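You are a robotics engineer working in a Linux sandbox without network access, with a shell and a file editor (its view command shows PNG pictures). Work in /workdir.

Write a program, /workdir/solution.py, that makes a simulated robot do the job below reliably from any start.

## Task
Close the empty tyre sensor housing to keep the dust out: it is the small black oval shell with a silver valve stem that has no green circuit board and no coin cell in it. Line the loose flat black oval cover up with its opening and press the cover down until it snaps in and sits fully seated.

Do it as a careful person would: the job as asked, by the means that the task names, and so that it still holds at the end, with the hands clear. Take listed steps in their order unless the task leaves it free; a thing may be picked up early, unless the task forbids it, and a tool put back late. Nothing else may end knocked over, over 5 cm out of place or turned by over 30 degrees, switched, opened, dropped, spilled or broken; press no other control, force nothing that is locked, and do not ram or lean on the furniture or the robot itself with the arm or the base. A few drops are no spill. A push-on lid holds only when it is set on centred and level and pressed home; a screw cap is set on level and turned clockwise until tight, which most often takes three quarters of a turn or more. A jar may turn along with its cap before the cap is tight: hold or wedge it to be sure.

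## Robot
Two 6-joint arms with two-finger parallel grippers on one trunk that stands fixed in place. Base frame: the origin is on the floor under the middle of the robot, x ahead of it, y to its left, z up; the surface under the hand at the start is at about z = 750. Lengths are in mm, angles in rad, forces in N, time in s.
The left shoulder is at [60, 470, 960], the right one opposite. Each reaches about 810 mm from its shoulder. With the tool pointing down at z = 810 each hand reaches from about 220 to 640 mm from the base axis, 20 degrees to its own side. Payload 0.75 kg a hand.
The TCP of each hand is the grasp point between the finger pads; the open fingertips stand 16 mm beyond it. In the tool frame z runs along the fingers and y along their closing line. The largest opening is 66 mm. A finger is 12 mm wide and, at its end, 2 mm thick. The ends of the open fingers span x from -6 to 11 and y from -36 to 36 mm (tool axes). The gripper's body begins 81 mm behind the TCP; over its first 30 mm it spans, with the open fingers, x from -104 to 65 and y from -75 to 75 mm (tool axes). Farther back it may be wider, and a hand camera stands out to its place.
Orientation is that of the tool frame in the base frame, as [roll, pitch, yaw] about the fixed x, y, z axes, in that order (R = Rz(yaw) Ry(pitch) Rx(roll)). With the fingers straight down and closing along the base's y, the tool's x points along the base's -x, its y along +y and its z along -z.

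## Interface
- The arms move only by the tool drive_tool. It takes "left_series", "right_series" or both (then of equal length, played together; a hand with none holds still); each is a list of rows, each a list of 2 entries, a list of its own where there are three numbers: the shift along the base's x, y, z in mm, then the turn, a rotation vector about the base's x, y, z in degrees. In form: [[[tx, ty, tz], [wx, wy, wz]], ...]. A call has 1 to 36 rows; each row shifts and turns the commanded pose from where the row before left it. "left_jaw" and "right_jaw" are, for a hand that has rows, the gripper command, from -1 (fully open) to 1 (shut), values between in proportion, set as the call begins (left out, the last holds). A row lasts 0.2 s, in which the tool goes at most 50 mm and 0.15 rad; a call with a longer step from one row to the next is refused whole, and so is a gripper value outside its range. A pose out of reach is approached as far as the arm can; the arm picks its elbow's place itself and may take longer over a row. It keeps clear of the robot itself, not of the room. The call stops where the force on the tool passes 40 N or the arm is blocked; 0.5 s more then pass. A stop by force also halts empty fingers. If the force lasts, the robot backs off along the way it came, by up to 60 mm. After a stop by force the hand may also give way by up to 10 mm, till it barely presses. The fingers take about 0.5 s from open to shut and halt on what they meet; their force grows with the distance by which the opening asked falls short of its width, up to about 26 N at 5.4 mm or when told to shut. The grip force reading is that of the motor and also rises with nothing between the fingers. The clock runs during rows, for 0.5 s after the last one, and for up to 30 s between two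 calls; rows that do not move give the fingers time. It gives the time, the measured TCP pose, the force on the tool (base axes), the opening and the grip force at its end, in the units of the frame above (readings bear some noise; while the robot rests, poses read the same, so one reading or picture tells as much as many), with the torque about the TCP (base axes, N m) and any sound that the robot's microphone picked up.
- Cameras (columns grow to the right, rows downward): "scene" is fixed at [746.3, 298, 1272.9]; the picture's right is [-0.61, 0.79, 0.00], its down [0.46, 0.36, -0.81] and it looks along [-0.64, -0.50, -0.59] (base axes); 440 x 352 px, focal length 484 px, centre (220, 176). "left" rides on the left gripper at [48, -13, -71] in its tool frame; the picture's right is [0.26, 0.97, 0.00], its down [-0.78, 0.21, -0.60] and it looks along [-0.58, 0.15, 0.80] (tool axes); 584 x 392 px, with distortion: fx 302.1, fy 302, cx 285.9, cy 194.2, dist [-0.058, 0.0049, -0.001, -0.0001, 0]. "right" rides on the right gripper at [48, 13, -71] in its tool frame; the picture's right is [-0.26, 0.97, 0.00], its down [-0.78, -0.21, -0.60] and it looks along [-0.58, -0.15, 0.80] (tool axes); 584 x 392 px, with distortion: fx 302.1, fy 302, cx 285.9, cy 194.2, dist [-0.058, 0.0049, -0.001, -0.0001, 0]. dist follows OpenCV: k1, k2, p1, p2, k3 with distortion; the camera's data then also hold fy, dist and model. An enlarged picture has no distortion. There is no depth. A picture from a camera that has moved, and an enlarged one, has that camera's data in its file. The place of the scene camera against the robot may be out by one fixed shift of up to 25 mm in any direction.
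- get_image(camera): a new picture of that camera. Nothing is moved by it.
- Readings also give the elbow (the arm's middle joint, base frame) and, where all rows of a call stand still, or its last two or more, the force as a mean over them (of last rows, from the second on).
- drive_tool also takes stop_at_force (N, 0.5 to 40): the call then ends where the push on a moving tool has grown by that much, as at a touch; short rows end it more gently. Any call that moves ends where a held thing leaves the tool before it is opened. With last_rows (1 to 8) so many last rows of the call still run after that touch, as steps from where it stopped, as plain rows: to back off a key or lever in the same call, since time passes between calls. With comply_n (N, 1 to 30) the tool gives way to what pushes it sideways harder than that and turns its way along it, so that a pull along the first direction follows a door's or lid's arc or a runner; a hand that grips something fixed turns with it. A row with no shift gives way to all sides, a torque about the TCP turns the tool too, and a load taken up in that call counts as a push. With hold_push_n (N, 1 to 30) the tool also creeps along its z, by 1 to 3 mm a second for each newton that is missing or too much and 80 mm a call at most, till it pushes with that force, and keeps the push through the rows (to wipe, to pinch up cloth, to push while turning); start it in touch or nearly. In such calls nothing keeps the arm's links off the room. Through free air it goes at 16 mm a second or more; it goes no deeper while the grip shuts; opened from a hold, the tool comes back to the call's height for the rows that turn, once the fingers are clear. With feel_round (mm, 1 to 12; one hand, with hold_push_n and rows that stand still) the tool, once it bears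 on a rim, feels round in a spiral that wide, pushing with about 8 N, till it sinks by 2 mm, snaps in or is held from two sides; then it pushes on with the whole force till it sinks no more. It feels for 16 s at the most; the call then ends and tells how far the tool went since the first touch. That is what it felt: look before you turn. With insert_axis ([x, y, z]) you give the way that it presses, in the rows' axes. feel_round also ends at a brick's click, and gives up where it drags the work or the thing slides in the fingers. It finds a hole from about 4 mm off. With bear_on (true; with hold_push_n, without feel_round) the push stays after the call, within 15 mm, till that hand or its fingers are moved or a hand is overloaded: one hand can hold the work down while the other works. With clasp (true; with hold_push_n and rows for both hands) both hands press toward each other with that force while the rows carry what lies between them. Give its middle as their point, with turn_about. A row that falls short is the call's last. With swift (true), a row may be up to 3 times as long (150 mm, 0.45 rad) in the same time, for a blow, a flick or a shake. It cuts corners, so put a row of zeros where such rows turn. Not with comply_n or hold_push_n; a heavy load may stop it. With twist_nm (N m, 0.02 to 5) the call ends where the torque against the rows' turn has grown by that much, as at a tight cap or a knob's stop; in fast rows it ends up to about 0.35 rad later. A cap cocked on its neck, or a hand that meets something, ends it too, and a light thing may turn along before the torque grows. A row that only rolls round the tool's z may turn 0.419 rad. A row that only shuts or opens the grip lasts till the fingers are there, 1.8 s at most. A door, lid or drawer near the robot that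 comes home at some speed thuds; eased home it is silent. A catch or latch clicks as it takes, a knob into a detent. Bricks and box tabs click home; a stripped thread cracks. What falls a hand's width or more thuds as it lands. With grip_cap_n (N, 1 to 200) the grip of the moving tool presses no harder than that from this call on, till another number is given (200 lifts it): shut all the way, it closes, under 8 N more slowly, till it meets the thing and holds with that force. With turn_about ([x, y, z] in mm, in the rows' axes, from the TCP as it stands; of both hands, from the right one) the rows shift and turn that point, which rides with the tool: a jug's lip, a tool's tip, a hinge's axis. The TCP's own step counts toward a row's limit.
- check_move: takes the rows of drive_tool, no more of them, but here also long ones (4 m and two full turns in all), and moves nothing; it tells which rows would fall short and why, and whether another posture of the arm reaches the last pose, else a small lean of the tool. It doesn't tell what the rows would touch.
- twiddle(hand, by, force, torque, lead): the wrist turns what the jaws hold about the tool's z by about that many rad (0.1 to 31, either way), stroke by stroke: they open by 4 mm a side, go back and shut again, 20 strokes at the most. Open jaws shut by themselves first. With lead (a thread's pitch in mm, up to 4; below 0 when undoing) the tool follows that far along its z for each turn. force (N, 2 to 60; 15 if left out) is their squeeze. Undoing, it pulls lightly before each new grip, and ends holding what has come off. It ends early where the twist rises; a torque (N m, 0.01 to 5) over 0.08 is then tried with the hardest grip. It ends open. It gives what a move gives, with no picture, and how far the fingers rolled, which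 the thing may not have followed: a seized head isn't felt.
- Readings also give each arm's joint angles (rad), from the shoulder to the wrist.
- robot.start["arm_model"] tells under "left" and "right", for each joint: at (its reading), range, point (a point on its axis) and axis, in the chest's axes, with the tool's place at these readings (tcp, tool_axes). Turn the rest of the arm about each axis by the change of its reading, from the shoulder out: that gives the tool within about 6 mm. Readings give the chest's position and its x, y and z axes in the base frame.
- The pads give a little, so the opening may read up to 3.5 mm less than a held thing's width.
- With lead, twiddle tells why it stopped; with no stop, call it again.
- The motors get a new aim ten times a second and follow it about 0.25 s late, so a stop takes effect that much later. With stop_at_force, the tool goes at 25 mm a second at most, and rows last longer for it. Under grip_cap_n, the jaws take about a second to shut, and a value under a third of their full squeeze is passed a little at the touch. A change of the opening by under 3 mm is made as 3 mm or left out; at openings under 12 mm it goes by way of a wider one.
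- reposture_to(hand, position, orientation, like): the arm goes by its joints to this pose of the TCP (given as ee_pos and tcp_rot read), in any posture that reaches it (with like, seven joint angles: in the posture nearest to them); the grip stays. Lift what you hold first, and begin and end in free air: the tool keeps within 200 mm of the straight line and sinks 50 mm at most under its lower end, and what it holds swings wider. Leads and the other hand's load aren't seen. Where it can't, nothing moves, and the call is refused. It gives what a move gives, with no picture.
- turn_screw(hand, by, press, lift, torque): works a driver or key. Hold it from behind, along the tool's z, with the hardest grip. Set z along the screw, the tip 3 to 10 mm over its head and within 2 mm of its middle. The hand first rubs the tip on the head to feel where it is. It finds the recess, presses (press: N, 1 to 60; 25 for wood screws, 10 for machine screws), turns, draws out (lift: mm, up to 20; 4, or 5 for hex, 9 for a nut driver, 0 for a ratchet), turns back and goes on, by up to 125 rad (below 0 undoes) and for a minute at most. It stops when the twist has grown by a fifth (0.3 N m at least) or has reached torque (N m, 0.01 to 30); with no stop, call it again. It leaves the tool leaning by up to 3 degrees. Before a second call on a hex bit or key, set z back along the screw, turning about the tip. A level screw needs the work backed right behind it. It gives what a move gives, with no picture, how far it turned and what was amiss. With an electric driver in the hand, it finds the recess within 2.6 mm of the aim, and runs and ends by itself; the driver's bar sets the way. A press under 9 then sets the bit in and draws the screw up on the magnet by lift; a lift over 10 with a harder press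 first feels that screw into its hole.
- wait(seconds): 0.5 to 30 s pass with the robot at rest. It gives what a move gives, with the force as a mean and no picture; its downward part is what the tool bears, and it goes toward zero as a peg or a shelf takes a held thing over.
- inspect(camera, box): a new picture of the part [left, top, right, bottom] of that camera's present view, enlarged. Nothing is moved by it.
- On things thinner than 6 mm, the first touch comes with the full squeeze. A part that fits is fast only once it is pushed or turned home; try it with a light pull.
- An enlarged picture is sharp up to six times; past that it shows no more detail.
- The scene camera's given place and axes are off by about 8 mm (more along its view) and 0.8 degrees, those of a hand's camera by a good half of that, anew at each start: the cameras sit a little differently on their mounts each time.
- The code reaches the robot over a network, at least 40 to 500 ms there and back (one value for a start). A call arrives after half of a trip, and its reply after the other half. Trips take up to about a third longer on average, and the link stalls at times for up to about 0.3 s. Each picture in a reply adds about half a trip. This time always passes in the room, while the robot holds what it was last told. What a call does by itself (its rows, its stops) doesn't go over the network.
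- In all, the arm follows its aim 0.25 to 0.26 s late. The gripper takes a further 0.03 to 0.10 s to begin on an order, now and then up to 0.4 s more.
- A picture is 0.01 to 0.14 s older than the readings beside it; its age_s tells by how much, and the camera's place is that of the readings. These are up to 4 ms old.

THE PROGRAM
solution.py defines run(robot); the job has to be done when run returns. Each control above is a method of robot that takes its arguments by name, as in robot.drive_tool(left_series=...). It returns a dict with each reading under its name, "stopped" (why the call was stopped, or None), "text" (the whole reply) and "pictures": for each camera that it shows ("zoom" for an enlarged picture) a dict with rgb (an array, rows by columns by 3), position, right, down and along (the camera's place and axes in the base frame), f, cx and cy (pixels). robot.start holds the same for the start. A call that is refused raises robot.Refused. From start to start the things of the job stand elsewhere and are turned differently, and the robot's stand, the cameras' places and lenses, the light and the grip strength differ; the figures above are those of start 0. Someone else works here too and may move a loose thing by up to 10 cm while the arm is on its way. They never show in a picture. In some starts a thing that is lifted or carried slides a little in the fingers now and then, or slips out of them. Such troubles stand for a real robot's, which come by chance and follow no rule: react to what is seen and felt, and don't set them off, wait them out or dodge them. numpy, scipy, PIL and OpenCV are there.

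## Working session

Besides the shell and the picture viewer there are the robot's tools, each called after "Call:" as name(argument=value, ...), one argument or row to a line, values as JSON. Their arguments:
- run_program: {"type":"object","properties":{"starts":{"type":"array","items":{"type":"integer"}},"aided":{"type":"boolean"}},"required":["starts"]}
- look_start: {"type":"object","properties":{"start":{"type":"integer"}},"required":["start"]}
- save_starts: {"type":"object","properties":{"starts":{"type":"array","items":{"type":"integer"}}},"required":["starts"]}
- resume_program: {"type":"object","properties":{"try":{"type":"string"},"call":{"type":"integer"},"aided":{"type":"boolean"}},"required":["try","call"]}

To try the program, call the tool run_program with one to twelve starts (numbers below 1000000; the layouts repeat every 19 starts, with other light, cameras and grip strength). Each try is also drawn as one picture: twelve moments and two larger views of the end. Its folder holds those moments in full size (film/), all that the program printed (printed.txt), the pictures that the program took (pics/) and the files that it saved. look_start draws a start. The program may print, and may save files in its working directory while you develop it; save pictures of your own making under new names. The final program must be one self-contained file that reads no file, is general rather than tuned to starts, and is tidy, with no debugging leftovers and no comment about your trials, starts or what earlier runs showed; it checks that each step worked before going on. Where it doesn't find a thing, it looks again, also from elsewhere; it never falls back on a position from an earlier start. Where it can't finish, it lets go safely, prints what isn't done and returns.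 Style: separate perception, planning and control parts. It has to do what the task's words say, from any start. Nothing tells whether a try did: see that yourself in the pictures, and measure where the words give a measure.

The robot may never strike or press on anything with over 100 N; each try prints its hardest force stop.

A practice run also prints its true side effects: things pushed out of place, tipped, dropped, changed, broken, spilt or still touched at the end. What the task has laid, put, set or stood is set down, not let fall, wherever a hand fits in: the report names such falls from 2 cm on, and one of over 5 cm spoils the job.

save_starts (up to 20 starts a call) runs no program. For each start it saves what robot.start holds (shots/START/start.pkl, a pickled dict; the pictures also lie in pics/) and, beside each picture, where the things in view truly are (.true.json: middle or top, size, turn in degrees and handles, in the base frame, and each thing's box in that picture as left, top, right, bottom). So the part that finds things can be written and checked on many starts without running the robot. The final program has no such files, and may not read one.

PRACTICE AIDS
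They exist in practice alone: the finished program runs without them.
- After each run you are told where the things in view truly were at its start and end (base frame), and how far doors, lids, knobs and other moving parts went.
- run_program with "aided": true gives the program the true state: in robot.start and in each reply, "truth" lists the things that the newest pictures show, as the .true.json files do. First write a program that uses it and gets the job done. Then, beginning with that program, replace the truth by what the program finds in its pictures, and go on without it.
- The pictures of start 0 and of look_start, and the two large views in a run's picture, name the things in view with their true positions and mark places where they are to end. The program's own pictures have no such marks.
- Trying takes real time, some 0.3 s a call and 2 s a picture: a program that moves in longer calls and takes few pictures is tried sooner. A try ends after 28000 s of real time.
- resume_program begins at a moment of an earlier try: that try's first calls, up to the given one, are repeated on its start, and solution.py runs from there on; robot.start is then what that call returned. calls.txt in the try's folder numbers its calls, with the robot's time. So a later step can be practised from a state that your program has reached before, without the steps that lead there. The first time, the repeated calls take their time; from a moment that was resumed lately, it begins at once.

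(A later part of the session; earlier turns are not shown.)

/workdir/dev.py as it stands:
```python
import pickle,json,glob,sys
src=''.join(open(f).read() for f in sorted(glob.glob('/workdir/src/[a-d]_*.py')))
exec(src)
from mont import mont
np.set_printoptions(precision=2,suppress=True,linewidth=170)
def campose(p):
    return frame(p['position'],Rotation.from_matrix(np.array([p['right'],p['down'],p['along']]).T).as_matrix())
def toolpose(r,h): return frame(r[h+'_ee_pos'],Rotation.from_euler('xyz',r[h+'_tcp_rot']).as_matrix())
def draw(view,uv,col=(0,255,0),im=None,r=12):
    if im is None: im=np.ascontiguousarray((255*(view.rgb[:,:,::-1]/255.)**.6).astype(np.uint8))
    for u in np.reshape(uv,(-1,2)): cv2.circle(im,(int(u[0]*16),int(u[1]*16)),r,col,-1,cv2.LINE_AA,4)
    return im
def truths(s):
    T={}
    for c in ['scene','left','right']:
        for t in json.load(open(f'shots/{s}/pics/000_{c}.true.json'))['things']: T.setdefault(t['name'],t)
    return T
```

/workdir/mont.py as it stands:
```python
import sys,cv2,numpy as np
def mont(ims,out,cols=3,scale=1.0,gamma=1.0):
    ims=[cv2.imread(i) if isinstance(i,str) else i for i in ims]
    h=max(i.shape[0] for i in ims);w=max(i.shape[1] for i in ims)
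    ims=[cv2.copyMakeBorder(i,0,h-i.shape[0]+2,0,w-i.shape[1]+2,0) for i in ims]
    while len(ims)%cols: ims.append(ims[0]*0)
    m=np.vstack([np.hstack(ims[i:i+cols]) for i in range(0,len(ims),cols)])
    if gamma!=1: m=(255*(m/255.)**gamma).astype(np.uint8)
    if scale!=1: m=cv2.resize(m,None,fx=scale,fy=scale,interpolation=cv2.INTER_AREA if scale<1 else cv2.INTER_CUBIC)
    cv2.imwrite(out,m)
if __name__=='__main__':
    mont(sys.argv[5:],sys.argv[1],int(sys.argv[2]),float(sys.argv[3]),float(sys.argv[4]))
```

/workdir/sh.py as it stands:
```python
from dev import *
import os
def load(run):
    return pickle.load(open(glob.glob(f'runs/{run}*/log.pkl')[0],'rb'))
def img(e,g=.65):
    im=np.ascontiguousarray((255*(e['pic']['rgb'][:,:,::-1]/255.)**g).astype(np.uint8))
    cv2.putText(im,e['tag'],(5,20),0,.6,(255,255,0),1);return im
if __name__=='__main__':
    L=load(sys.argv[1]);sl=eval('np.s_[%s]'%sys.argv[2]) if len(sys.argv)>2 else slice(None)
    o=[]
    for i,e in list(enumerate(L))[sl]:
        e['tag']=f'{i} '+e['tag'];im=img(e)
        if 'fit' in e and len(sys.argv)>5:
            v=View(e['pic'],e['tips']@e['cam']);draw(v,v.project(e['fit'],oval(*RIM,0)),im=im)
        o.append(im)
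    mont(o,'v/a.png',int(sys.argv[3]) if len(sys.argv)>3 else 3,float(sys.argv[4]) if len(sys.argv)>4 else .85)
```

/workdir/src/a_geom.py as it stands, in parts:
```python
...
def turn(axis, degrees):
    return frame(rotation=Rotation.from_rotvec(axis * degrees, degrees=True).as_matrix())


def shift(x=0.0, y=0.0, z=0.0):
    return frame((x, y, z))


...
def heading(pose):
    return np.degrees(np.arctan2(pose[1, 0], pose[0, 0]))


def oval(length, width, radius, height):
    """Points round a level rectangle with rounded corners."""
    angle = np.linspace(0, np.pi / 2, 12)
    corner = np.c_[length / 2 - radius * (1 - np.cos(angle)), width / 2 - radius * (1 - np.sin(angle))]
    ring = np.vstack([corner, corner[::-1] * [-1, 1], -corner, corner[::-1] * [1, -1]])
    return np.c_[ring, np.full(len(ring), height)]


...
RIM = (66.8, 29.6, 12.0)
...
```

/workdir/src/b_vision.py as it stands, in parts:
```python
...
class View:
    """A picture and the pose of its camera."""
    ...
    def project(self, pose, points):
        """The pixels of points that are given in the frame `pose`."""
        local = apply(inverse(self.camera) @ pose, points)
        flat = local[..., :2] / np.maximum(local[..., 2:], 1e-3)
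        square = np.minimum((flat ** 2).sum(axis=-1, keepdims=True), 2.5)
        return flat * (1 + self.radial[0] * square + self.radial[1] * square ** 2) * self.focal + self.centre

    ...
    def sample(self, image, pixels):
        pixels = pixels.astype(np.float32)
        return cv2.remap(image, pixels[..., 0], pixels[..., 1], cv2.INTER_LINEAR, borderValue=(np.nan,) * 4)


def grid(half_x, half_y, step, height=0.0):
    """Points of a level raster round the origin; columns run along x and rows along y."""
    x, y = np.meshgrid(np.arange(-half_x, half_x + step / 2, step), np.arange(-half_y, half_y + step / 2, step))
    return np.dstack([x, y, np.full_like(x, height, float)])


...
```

View /workdir/v/a.png

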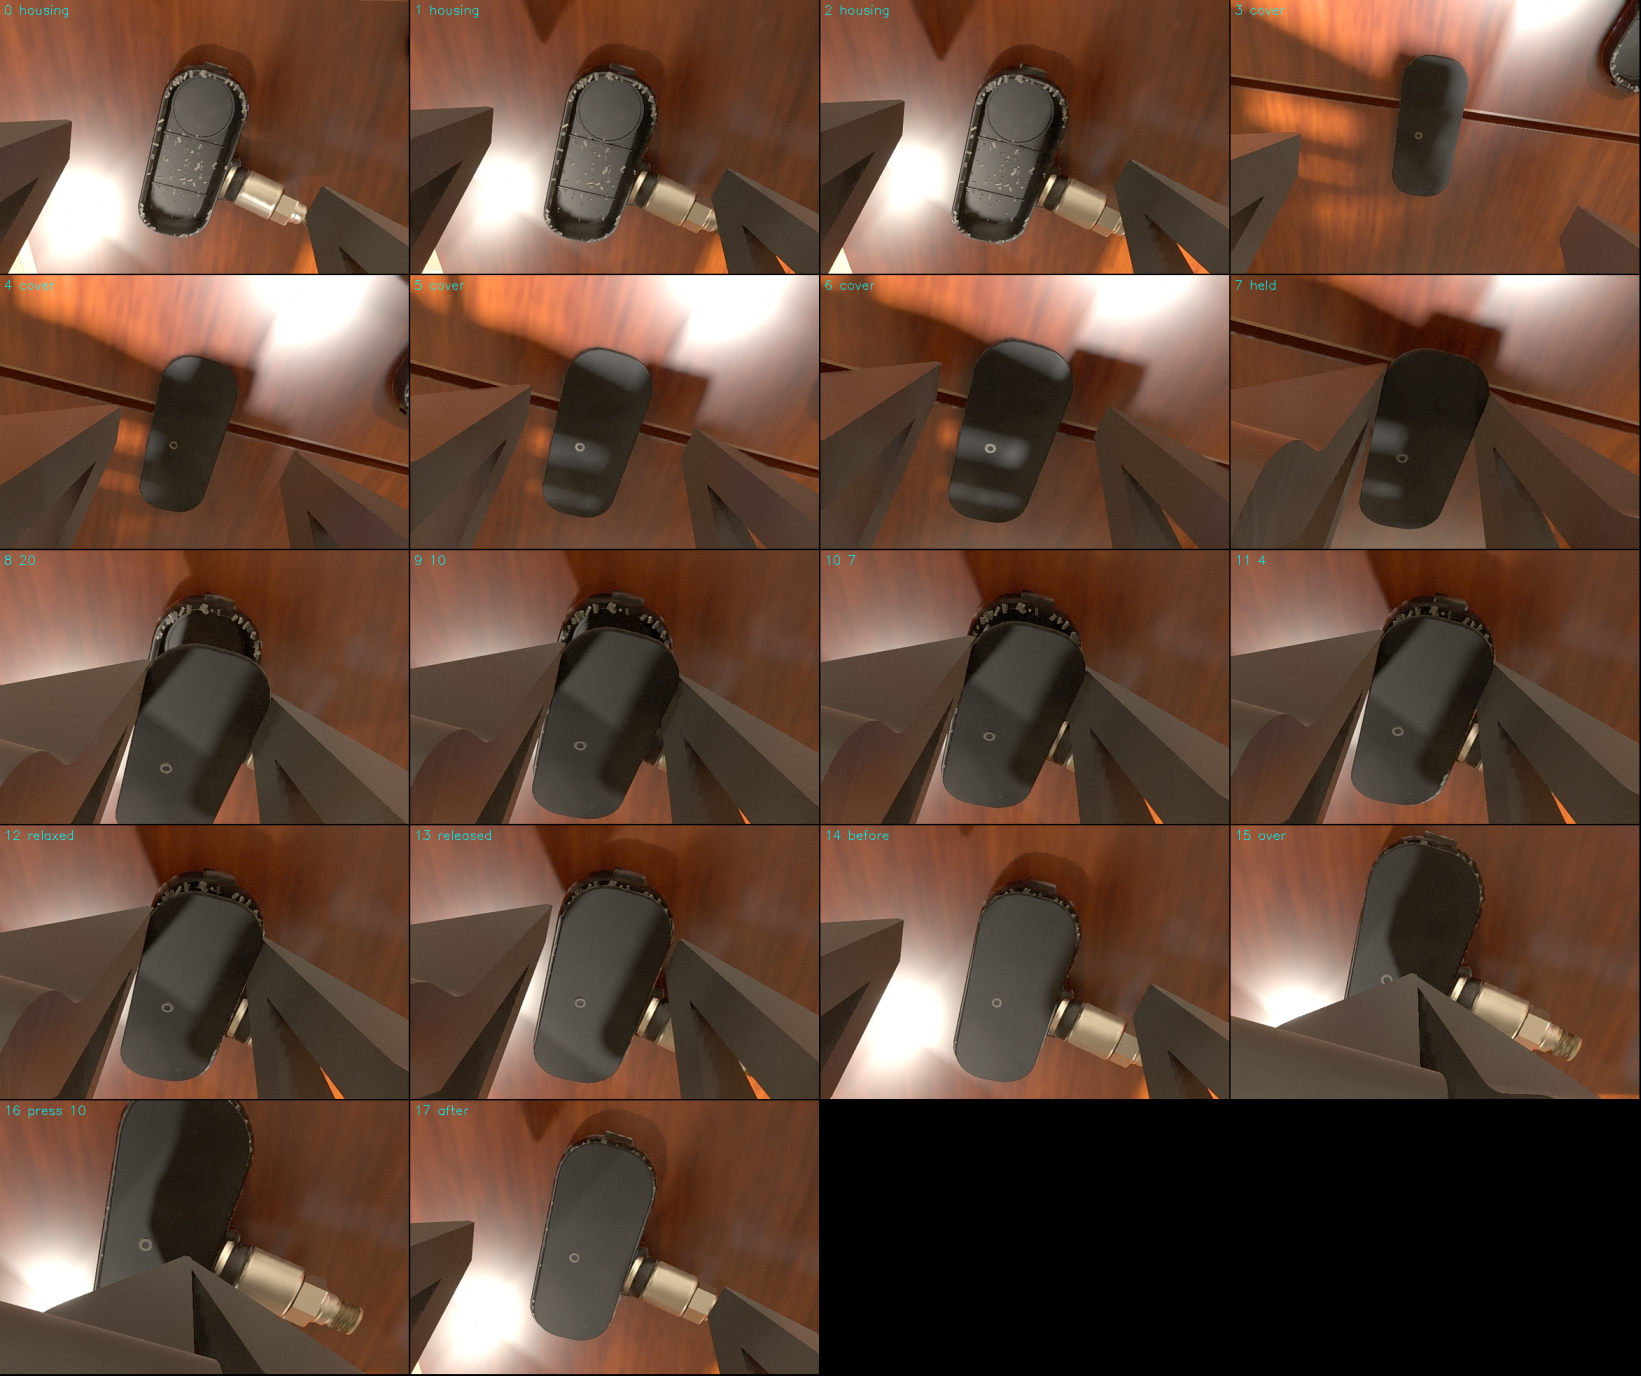

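```bash
cd /workdir && ls runs/020_start10 && python3 -c "
from dev import *
o=[]
for s in (3,7,9,11,1,16):
    d=pickle.load(open(f'shots/{s}/start.pkl','rb'))
    for c in ('scene','left','right'):
        o.append(np.ascontiguousarray((255*(d['pictures'][c]['rgb'][:,:,::-1]/255.)**.75).astype(np.uint8)))
mont(o,'v/a.png',3,.8)
import collections
N=collections.defaultdict(list)
for s in range(19):
    for n,t in truths(s).items(): N[n].append((s,np.round(t['centre']).astype(int).tolist()))
for n in N: print(n,len(N[n]),N[n][:3])
"
```

```text
calls.txt
film
film.png
log.pkl
pics
printed.txt
solution.py
empty sensor housing 19 [(0, [390, -135, 763]), (1, [283, -98, 763]), (2, [418, -16, 763])]
valve nut 19 [(0, [380, -127, 764]), (1, [275, -88, 764]), (2, [431, -19, 764])]
sensor cover 19 [(0, [450, 100, 751]), (1, [400, 150, 751]), (2, [400, 100, 751])]
spares box lid 19 [(0, [670, 176, 898]), (1, [620, 226, 898]), (2, [620, 176, 898])]
old coin cell 19 [(0, [650, -156, 753]), (1, [600, -106, 753]), (2, [600, -156, 753])]
sensor board 19 [(0, [656, -180, 753]), (1, [606, -131, 753]), (2, [606, -181, 753])]
spares box 19 [(0, [672, 185, 825]), (1, [622, 234, 825]), (2, [622, 184, 825])]
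zip bag flap 19 [(0, [676, -56, 752]), (1, [626, -6, 752]), (2, [626, -56, 752])]
zip bag 19 [(0, [687, -70, 753]), (1, [637, -20, 753]), (2, [637, -70, 753])]
new coin cell 19 [(0, [699, -84, 753]), (1, [649, -35, 753]), (2, [649, -85, 753])]
nail brush 13 [(1, [490, 480, 767]), (2, [490, 430, 767]), (3, [490, 430, 767])]
thread spool 8 [(1, [664, 218, 774]), (3, [664, 168, 774]), (6, [664, 218, 774])]
sponge 3 [(2, [565, 570, 766]), (5, [615, 570, 766]), (10, [565, 570, 766])]
open tyre sensor 4 [(3, [716, -24, 763]), (4, [716, -24, 763]), (8, [716, -74, 763])]
bare sensor board 1 [(9, [522, -497, 753])]
lamp switch 1 [(12, [333, 586, 786])]
```

View /workdir/v/a.png

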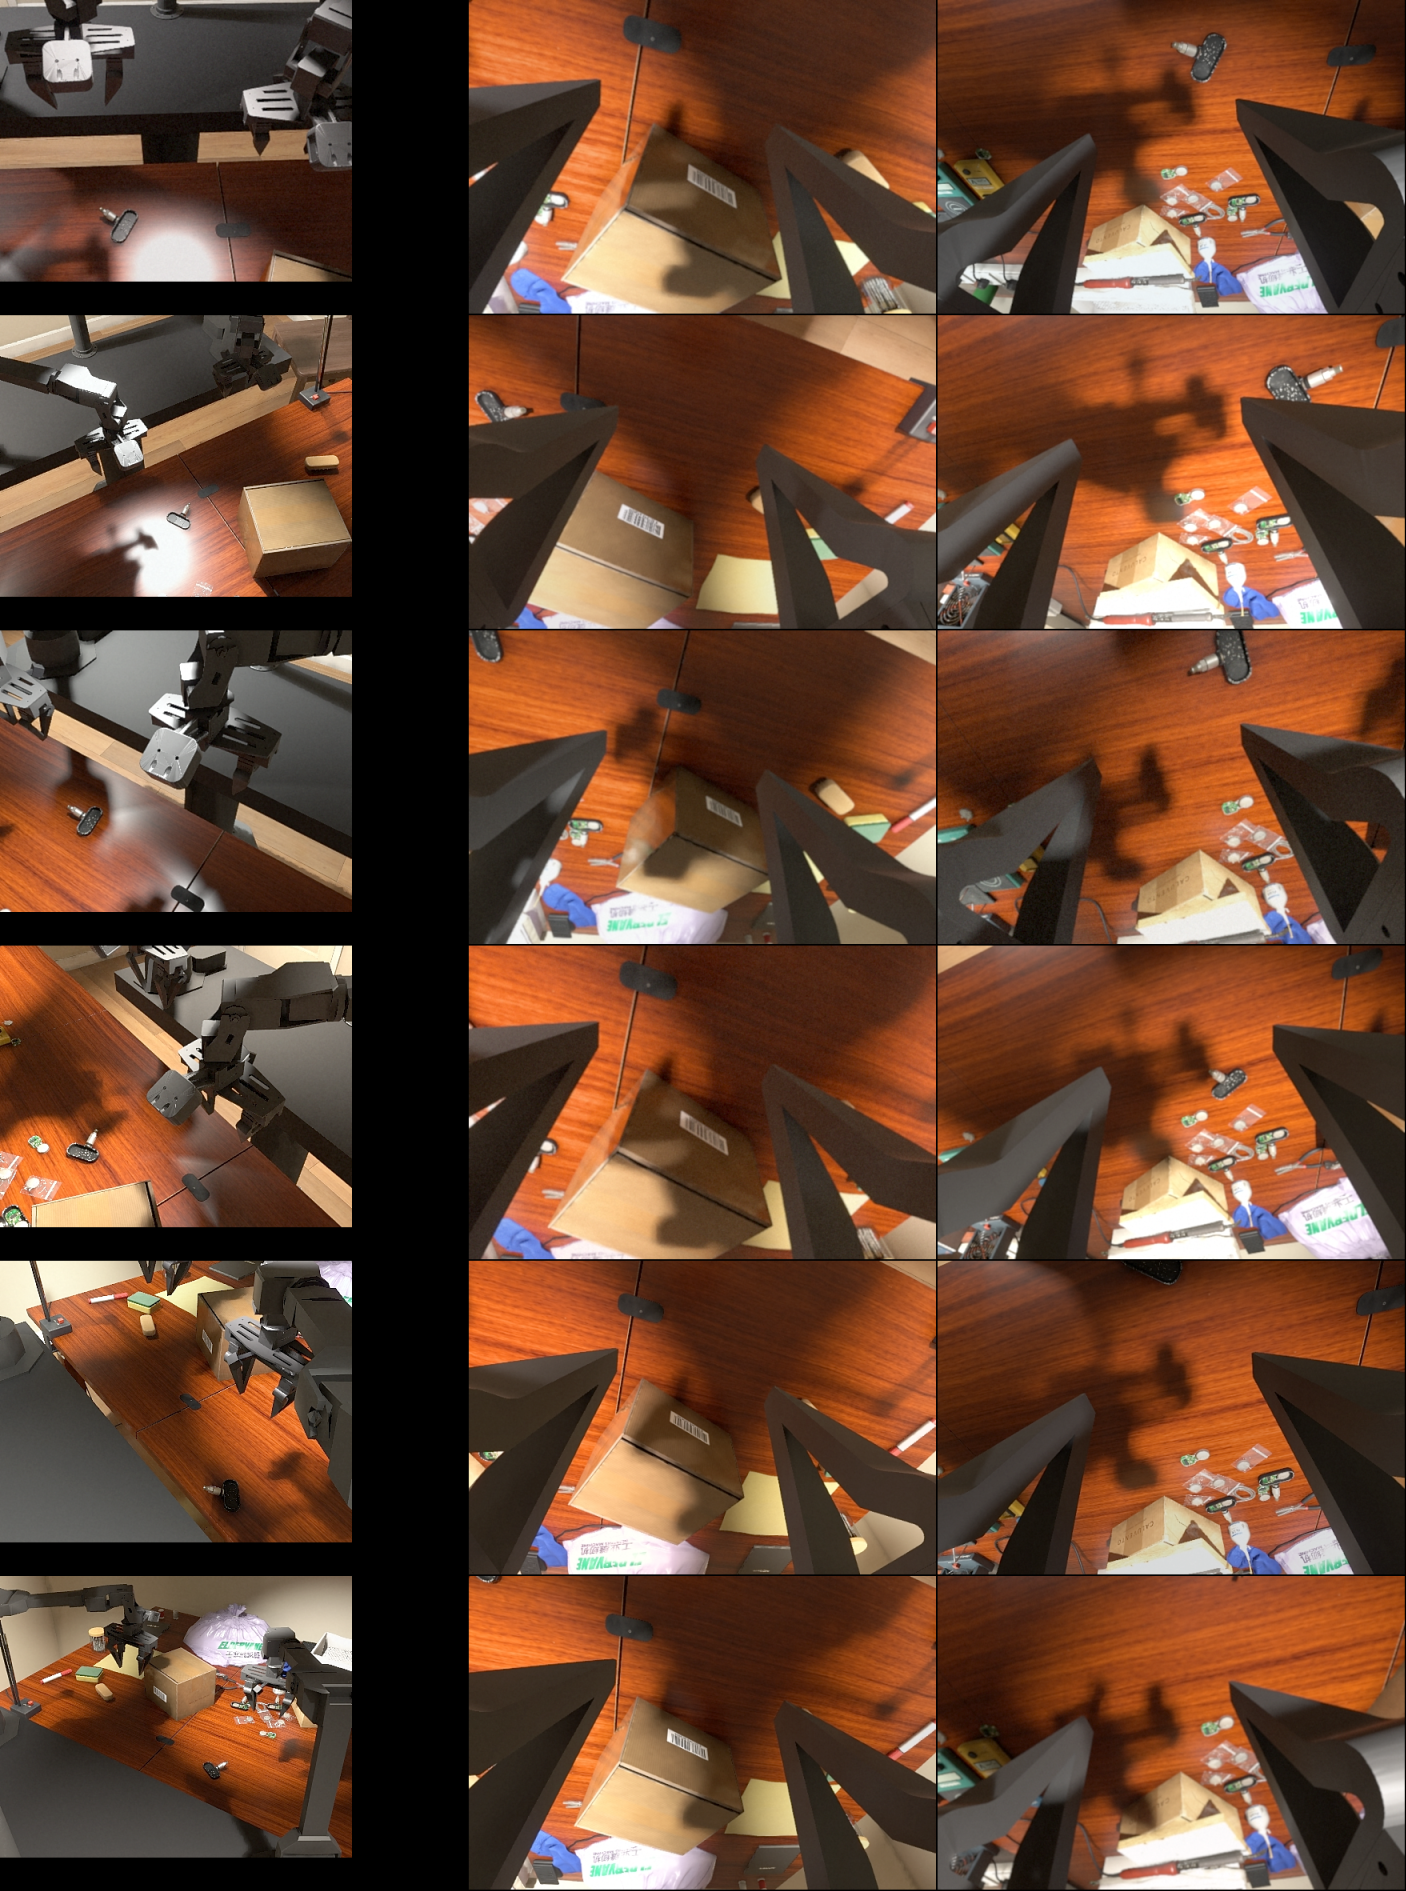

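```bash
cd /workdir && cat runs/018_start10/printed.txt | cut -c1-220 | head -30; python3 - <<'E'
from sh import *
L=load('018')
H=level_=L[2]['fit'];H=shift(*H[:3,3])@turn(Z,heading(H))
o=[]
for i in (0,2,8,9,10,11,12,13):
    e=L[i];v=View(e['pic'],e['tips']@e['cam']);P=grid(42,20,.1)
    im=np.nan_to_num(v.sample(v.rgb,v.project(H,P)))
    im=np.ascontiguousarray((255*(im[:,:,::-1]/255)**.6).astype(np.uint8))
    for p in oval(*RIM,0): cv2.circle(im,(int((p[0]+42)*10),int((p[1]+20)*10)),1,(0,255,0),-1)
    cv2.putText(im,e['tag'],(5,20),0,.6,(255,255,0),1);o.append(im)
mont(o,'v/a.png',2,1)
E
sed -n 1,12p runs/018_start10/calls.txt | cut -c1-200
```

```text
housing 0.46 0.59 [-17.96  -2.05 -39.23  -0.19   0.41  -0.02] [313.29  28.81 763.58  -0.58   0.21  83.22]
housing 0.51 0.55 [-18.19   0.53 -20.71   0.1    0.82   0.18] [313.27  29.24 763.09  -1.26   0.79  83.28]
housing 0.52 0.55 [-18.26  -0.05 -12.57  -0.06   0.34  -0.08] [313.33  29.62 763.    -1.6    0.81  83.28]
cover 0.62 0.79 [-20.4   -2.33 -95.72   2.02  -3.96   6.26] [397.06  90.56 752.85  -2.    -4.04 -83.62]
cover 0.58 0.62 [-22.48   1.36 -41.91   2.01  -0.19   0.38] [395.76  96.84 755.81   1.55  -1.62 -83.06]
cover 0.61 0.64 [-19.51   1.39 -17.31  -1.03   0.61   0.08] [395.61  96.79 755.49  -0.49   0.5  -82.87]
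True
cover 0.56 0.64 [-19.61   0.87  -4.3   -0.39   0.57  -0.35] [396.19  96.43 755.46   0.     0.52 -82.9 ]
[19.36 -0.75 -1.84  0.13 -0.33 -0.1 ]
27.1 [19.87 -0.66 -1.93  0.11 -0.34  0.41]
held 0.6568627450980392 [-21.03  -0.45   3.03   0.2    0.17   0.4 ] [ 0.    0.    0.    4.77 -0.06 -0.24]
True
True
[ 0.2   0.14  4.72  0.12 -0.22  0.05]
[ 0.01  0.02  4.82  0.12 -0.22  0.05]
[-0.05 -0.31  5.12  0.07 -0.22  0.05]
4 [-6.   -4.11  0.45 -1.28  1.63 -0.09] [5.82, -9.53, 0.56] ([], None)
10 [-7.66 -5.32 -0.81 -1.74  2.26 -0.11] [8.26, -11.18, 15.39] (['heard: snap'], None)
{'name': 'sensor cover', 'centre': [313.0, 37.0, 761.0], 'size': [65.0, 28.0, 3.0], 'yaw': 77.0, 'tilt': 0, 'foot_top_z': [759.0, 763.0]}
1 0.9 s reposture_to
2 1.8 s reposture_to
3 4.5 s drive_tool
4 8.0 s drive_tool
5 9.5 s drive_tool
6 9.8 s inspect
7 11.0 s drive_tool
8 11.2 s inspect
9 12.5 s drive_tool
10 12.7 s inspect
11 14.3 s drive_tool
12 17.8 s drive_tool
```

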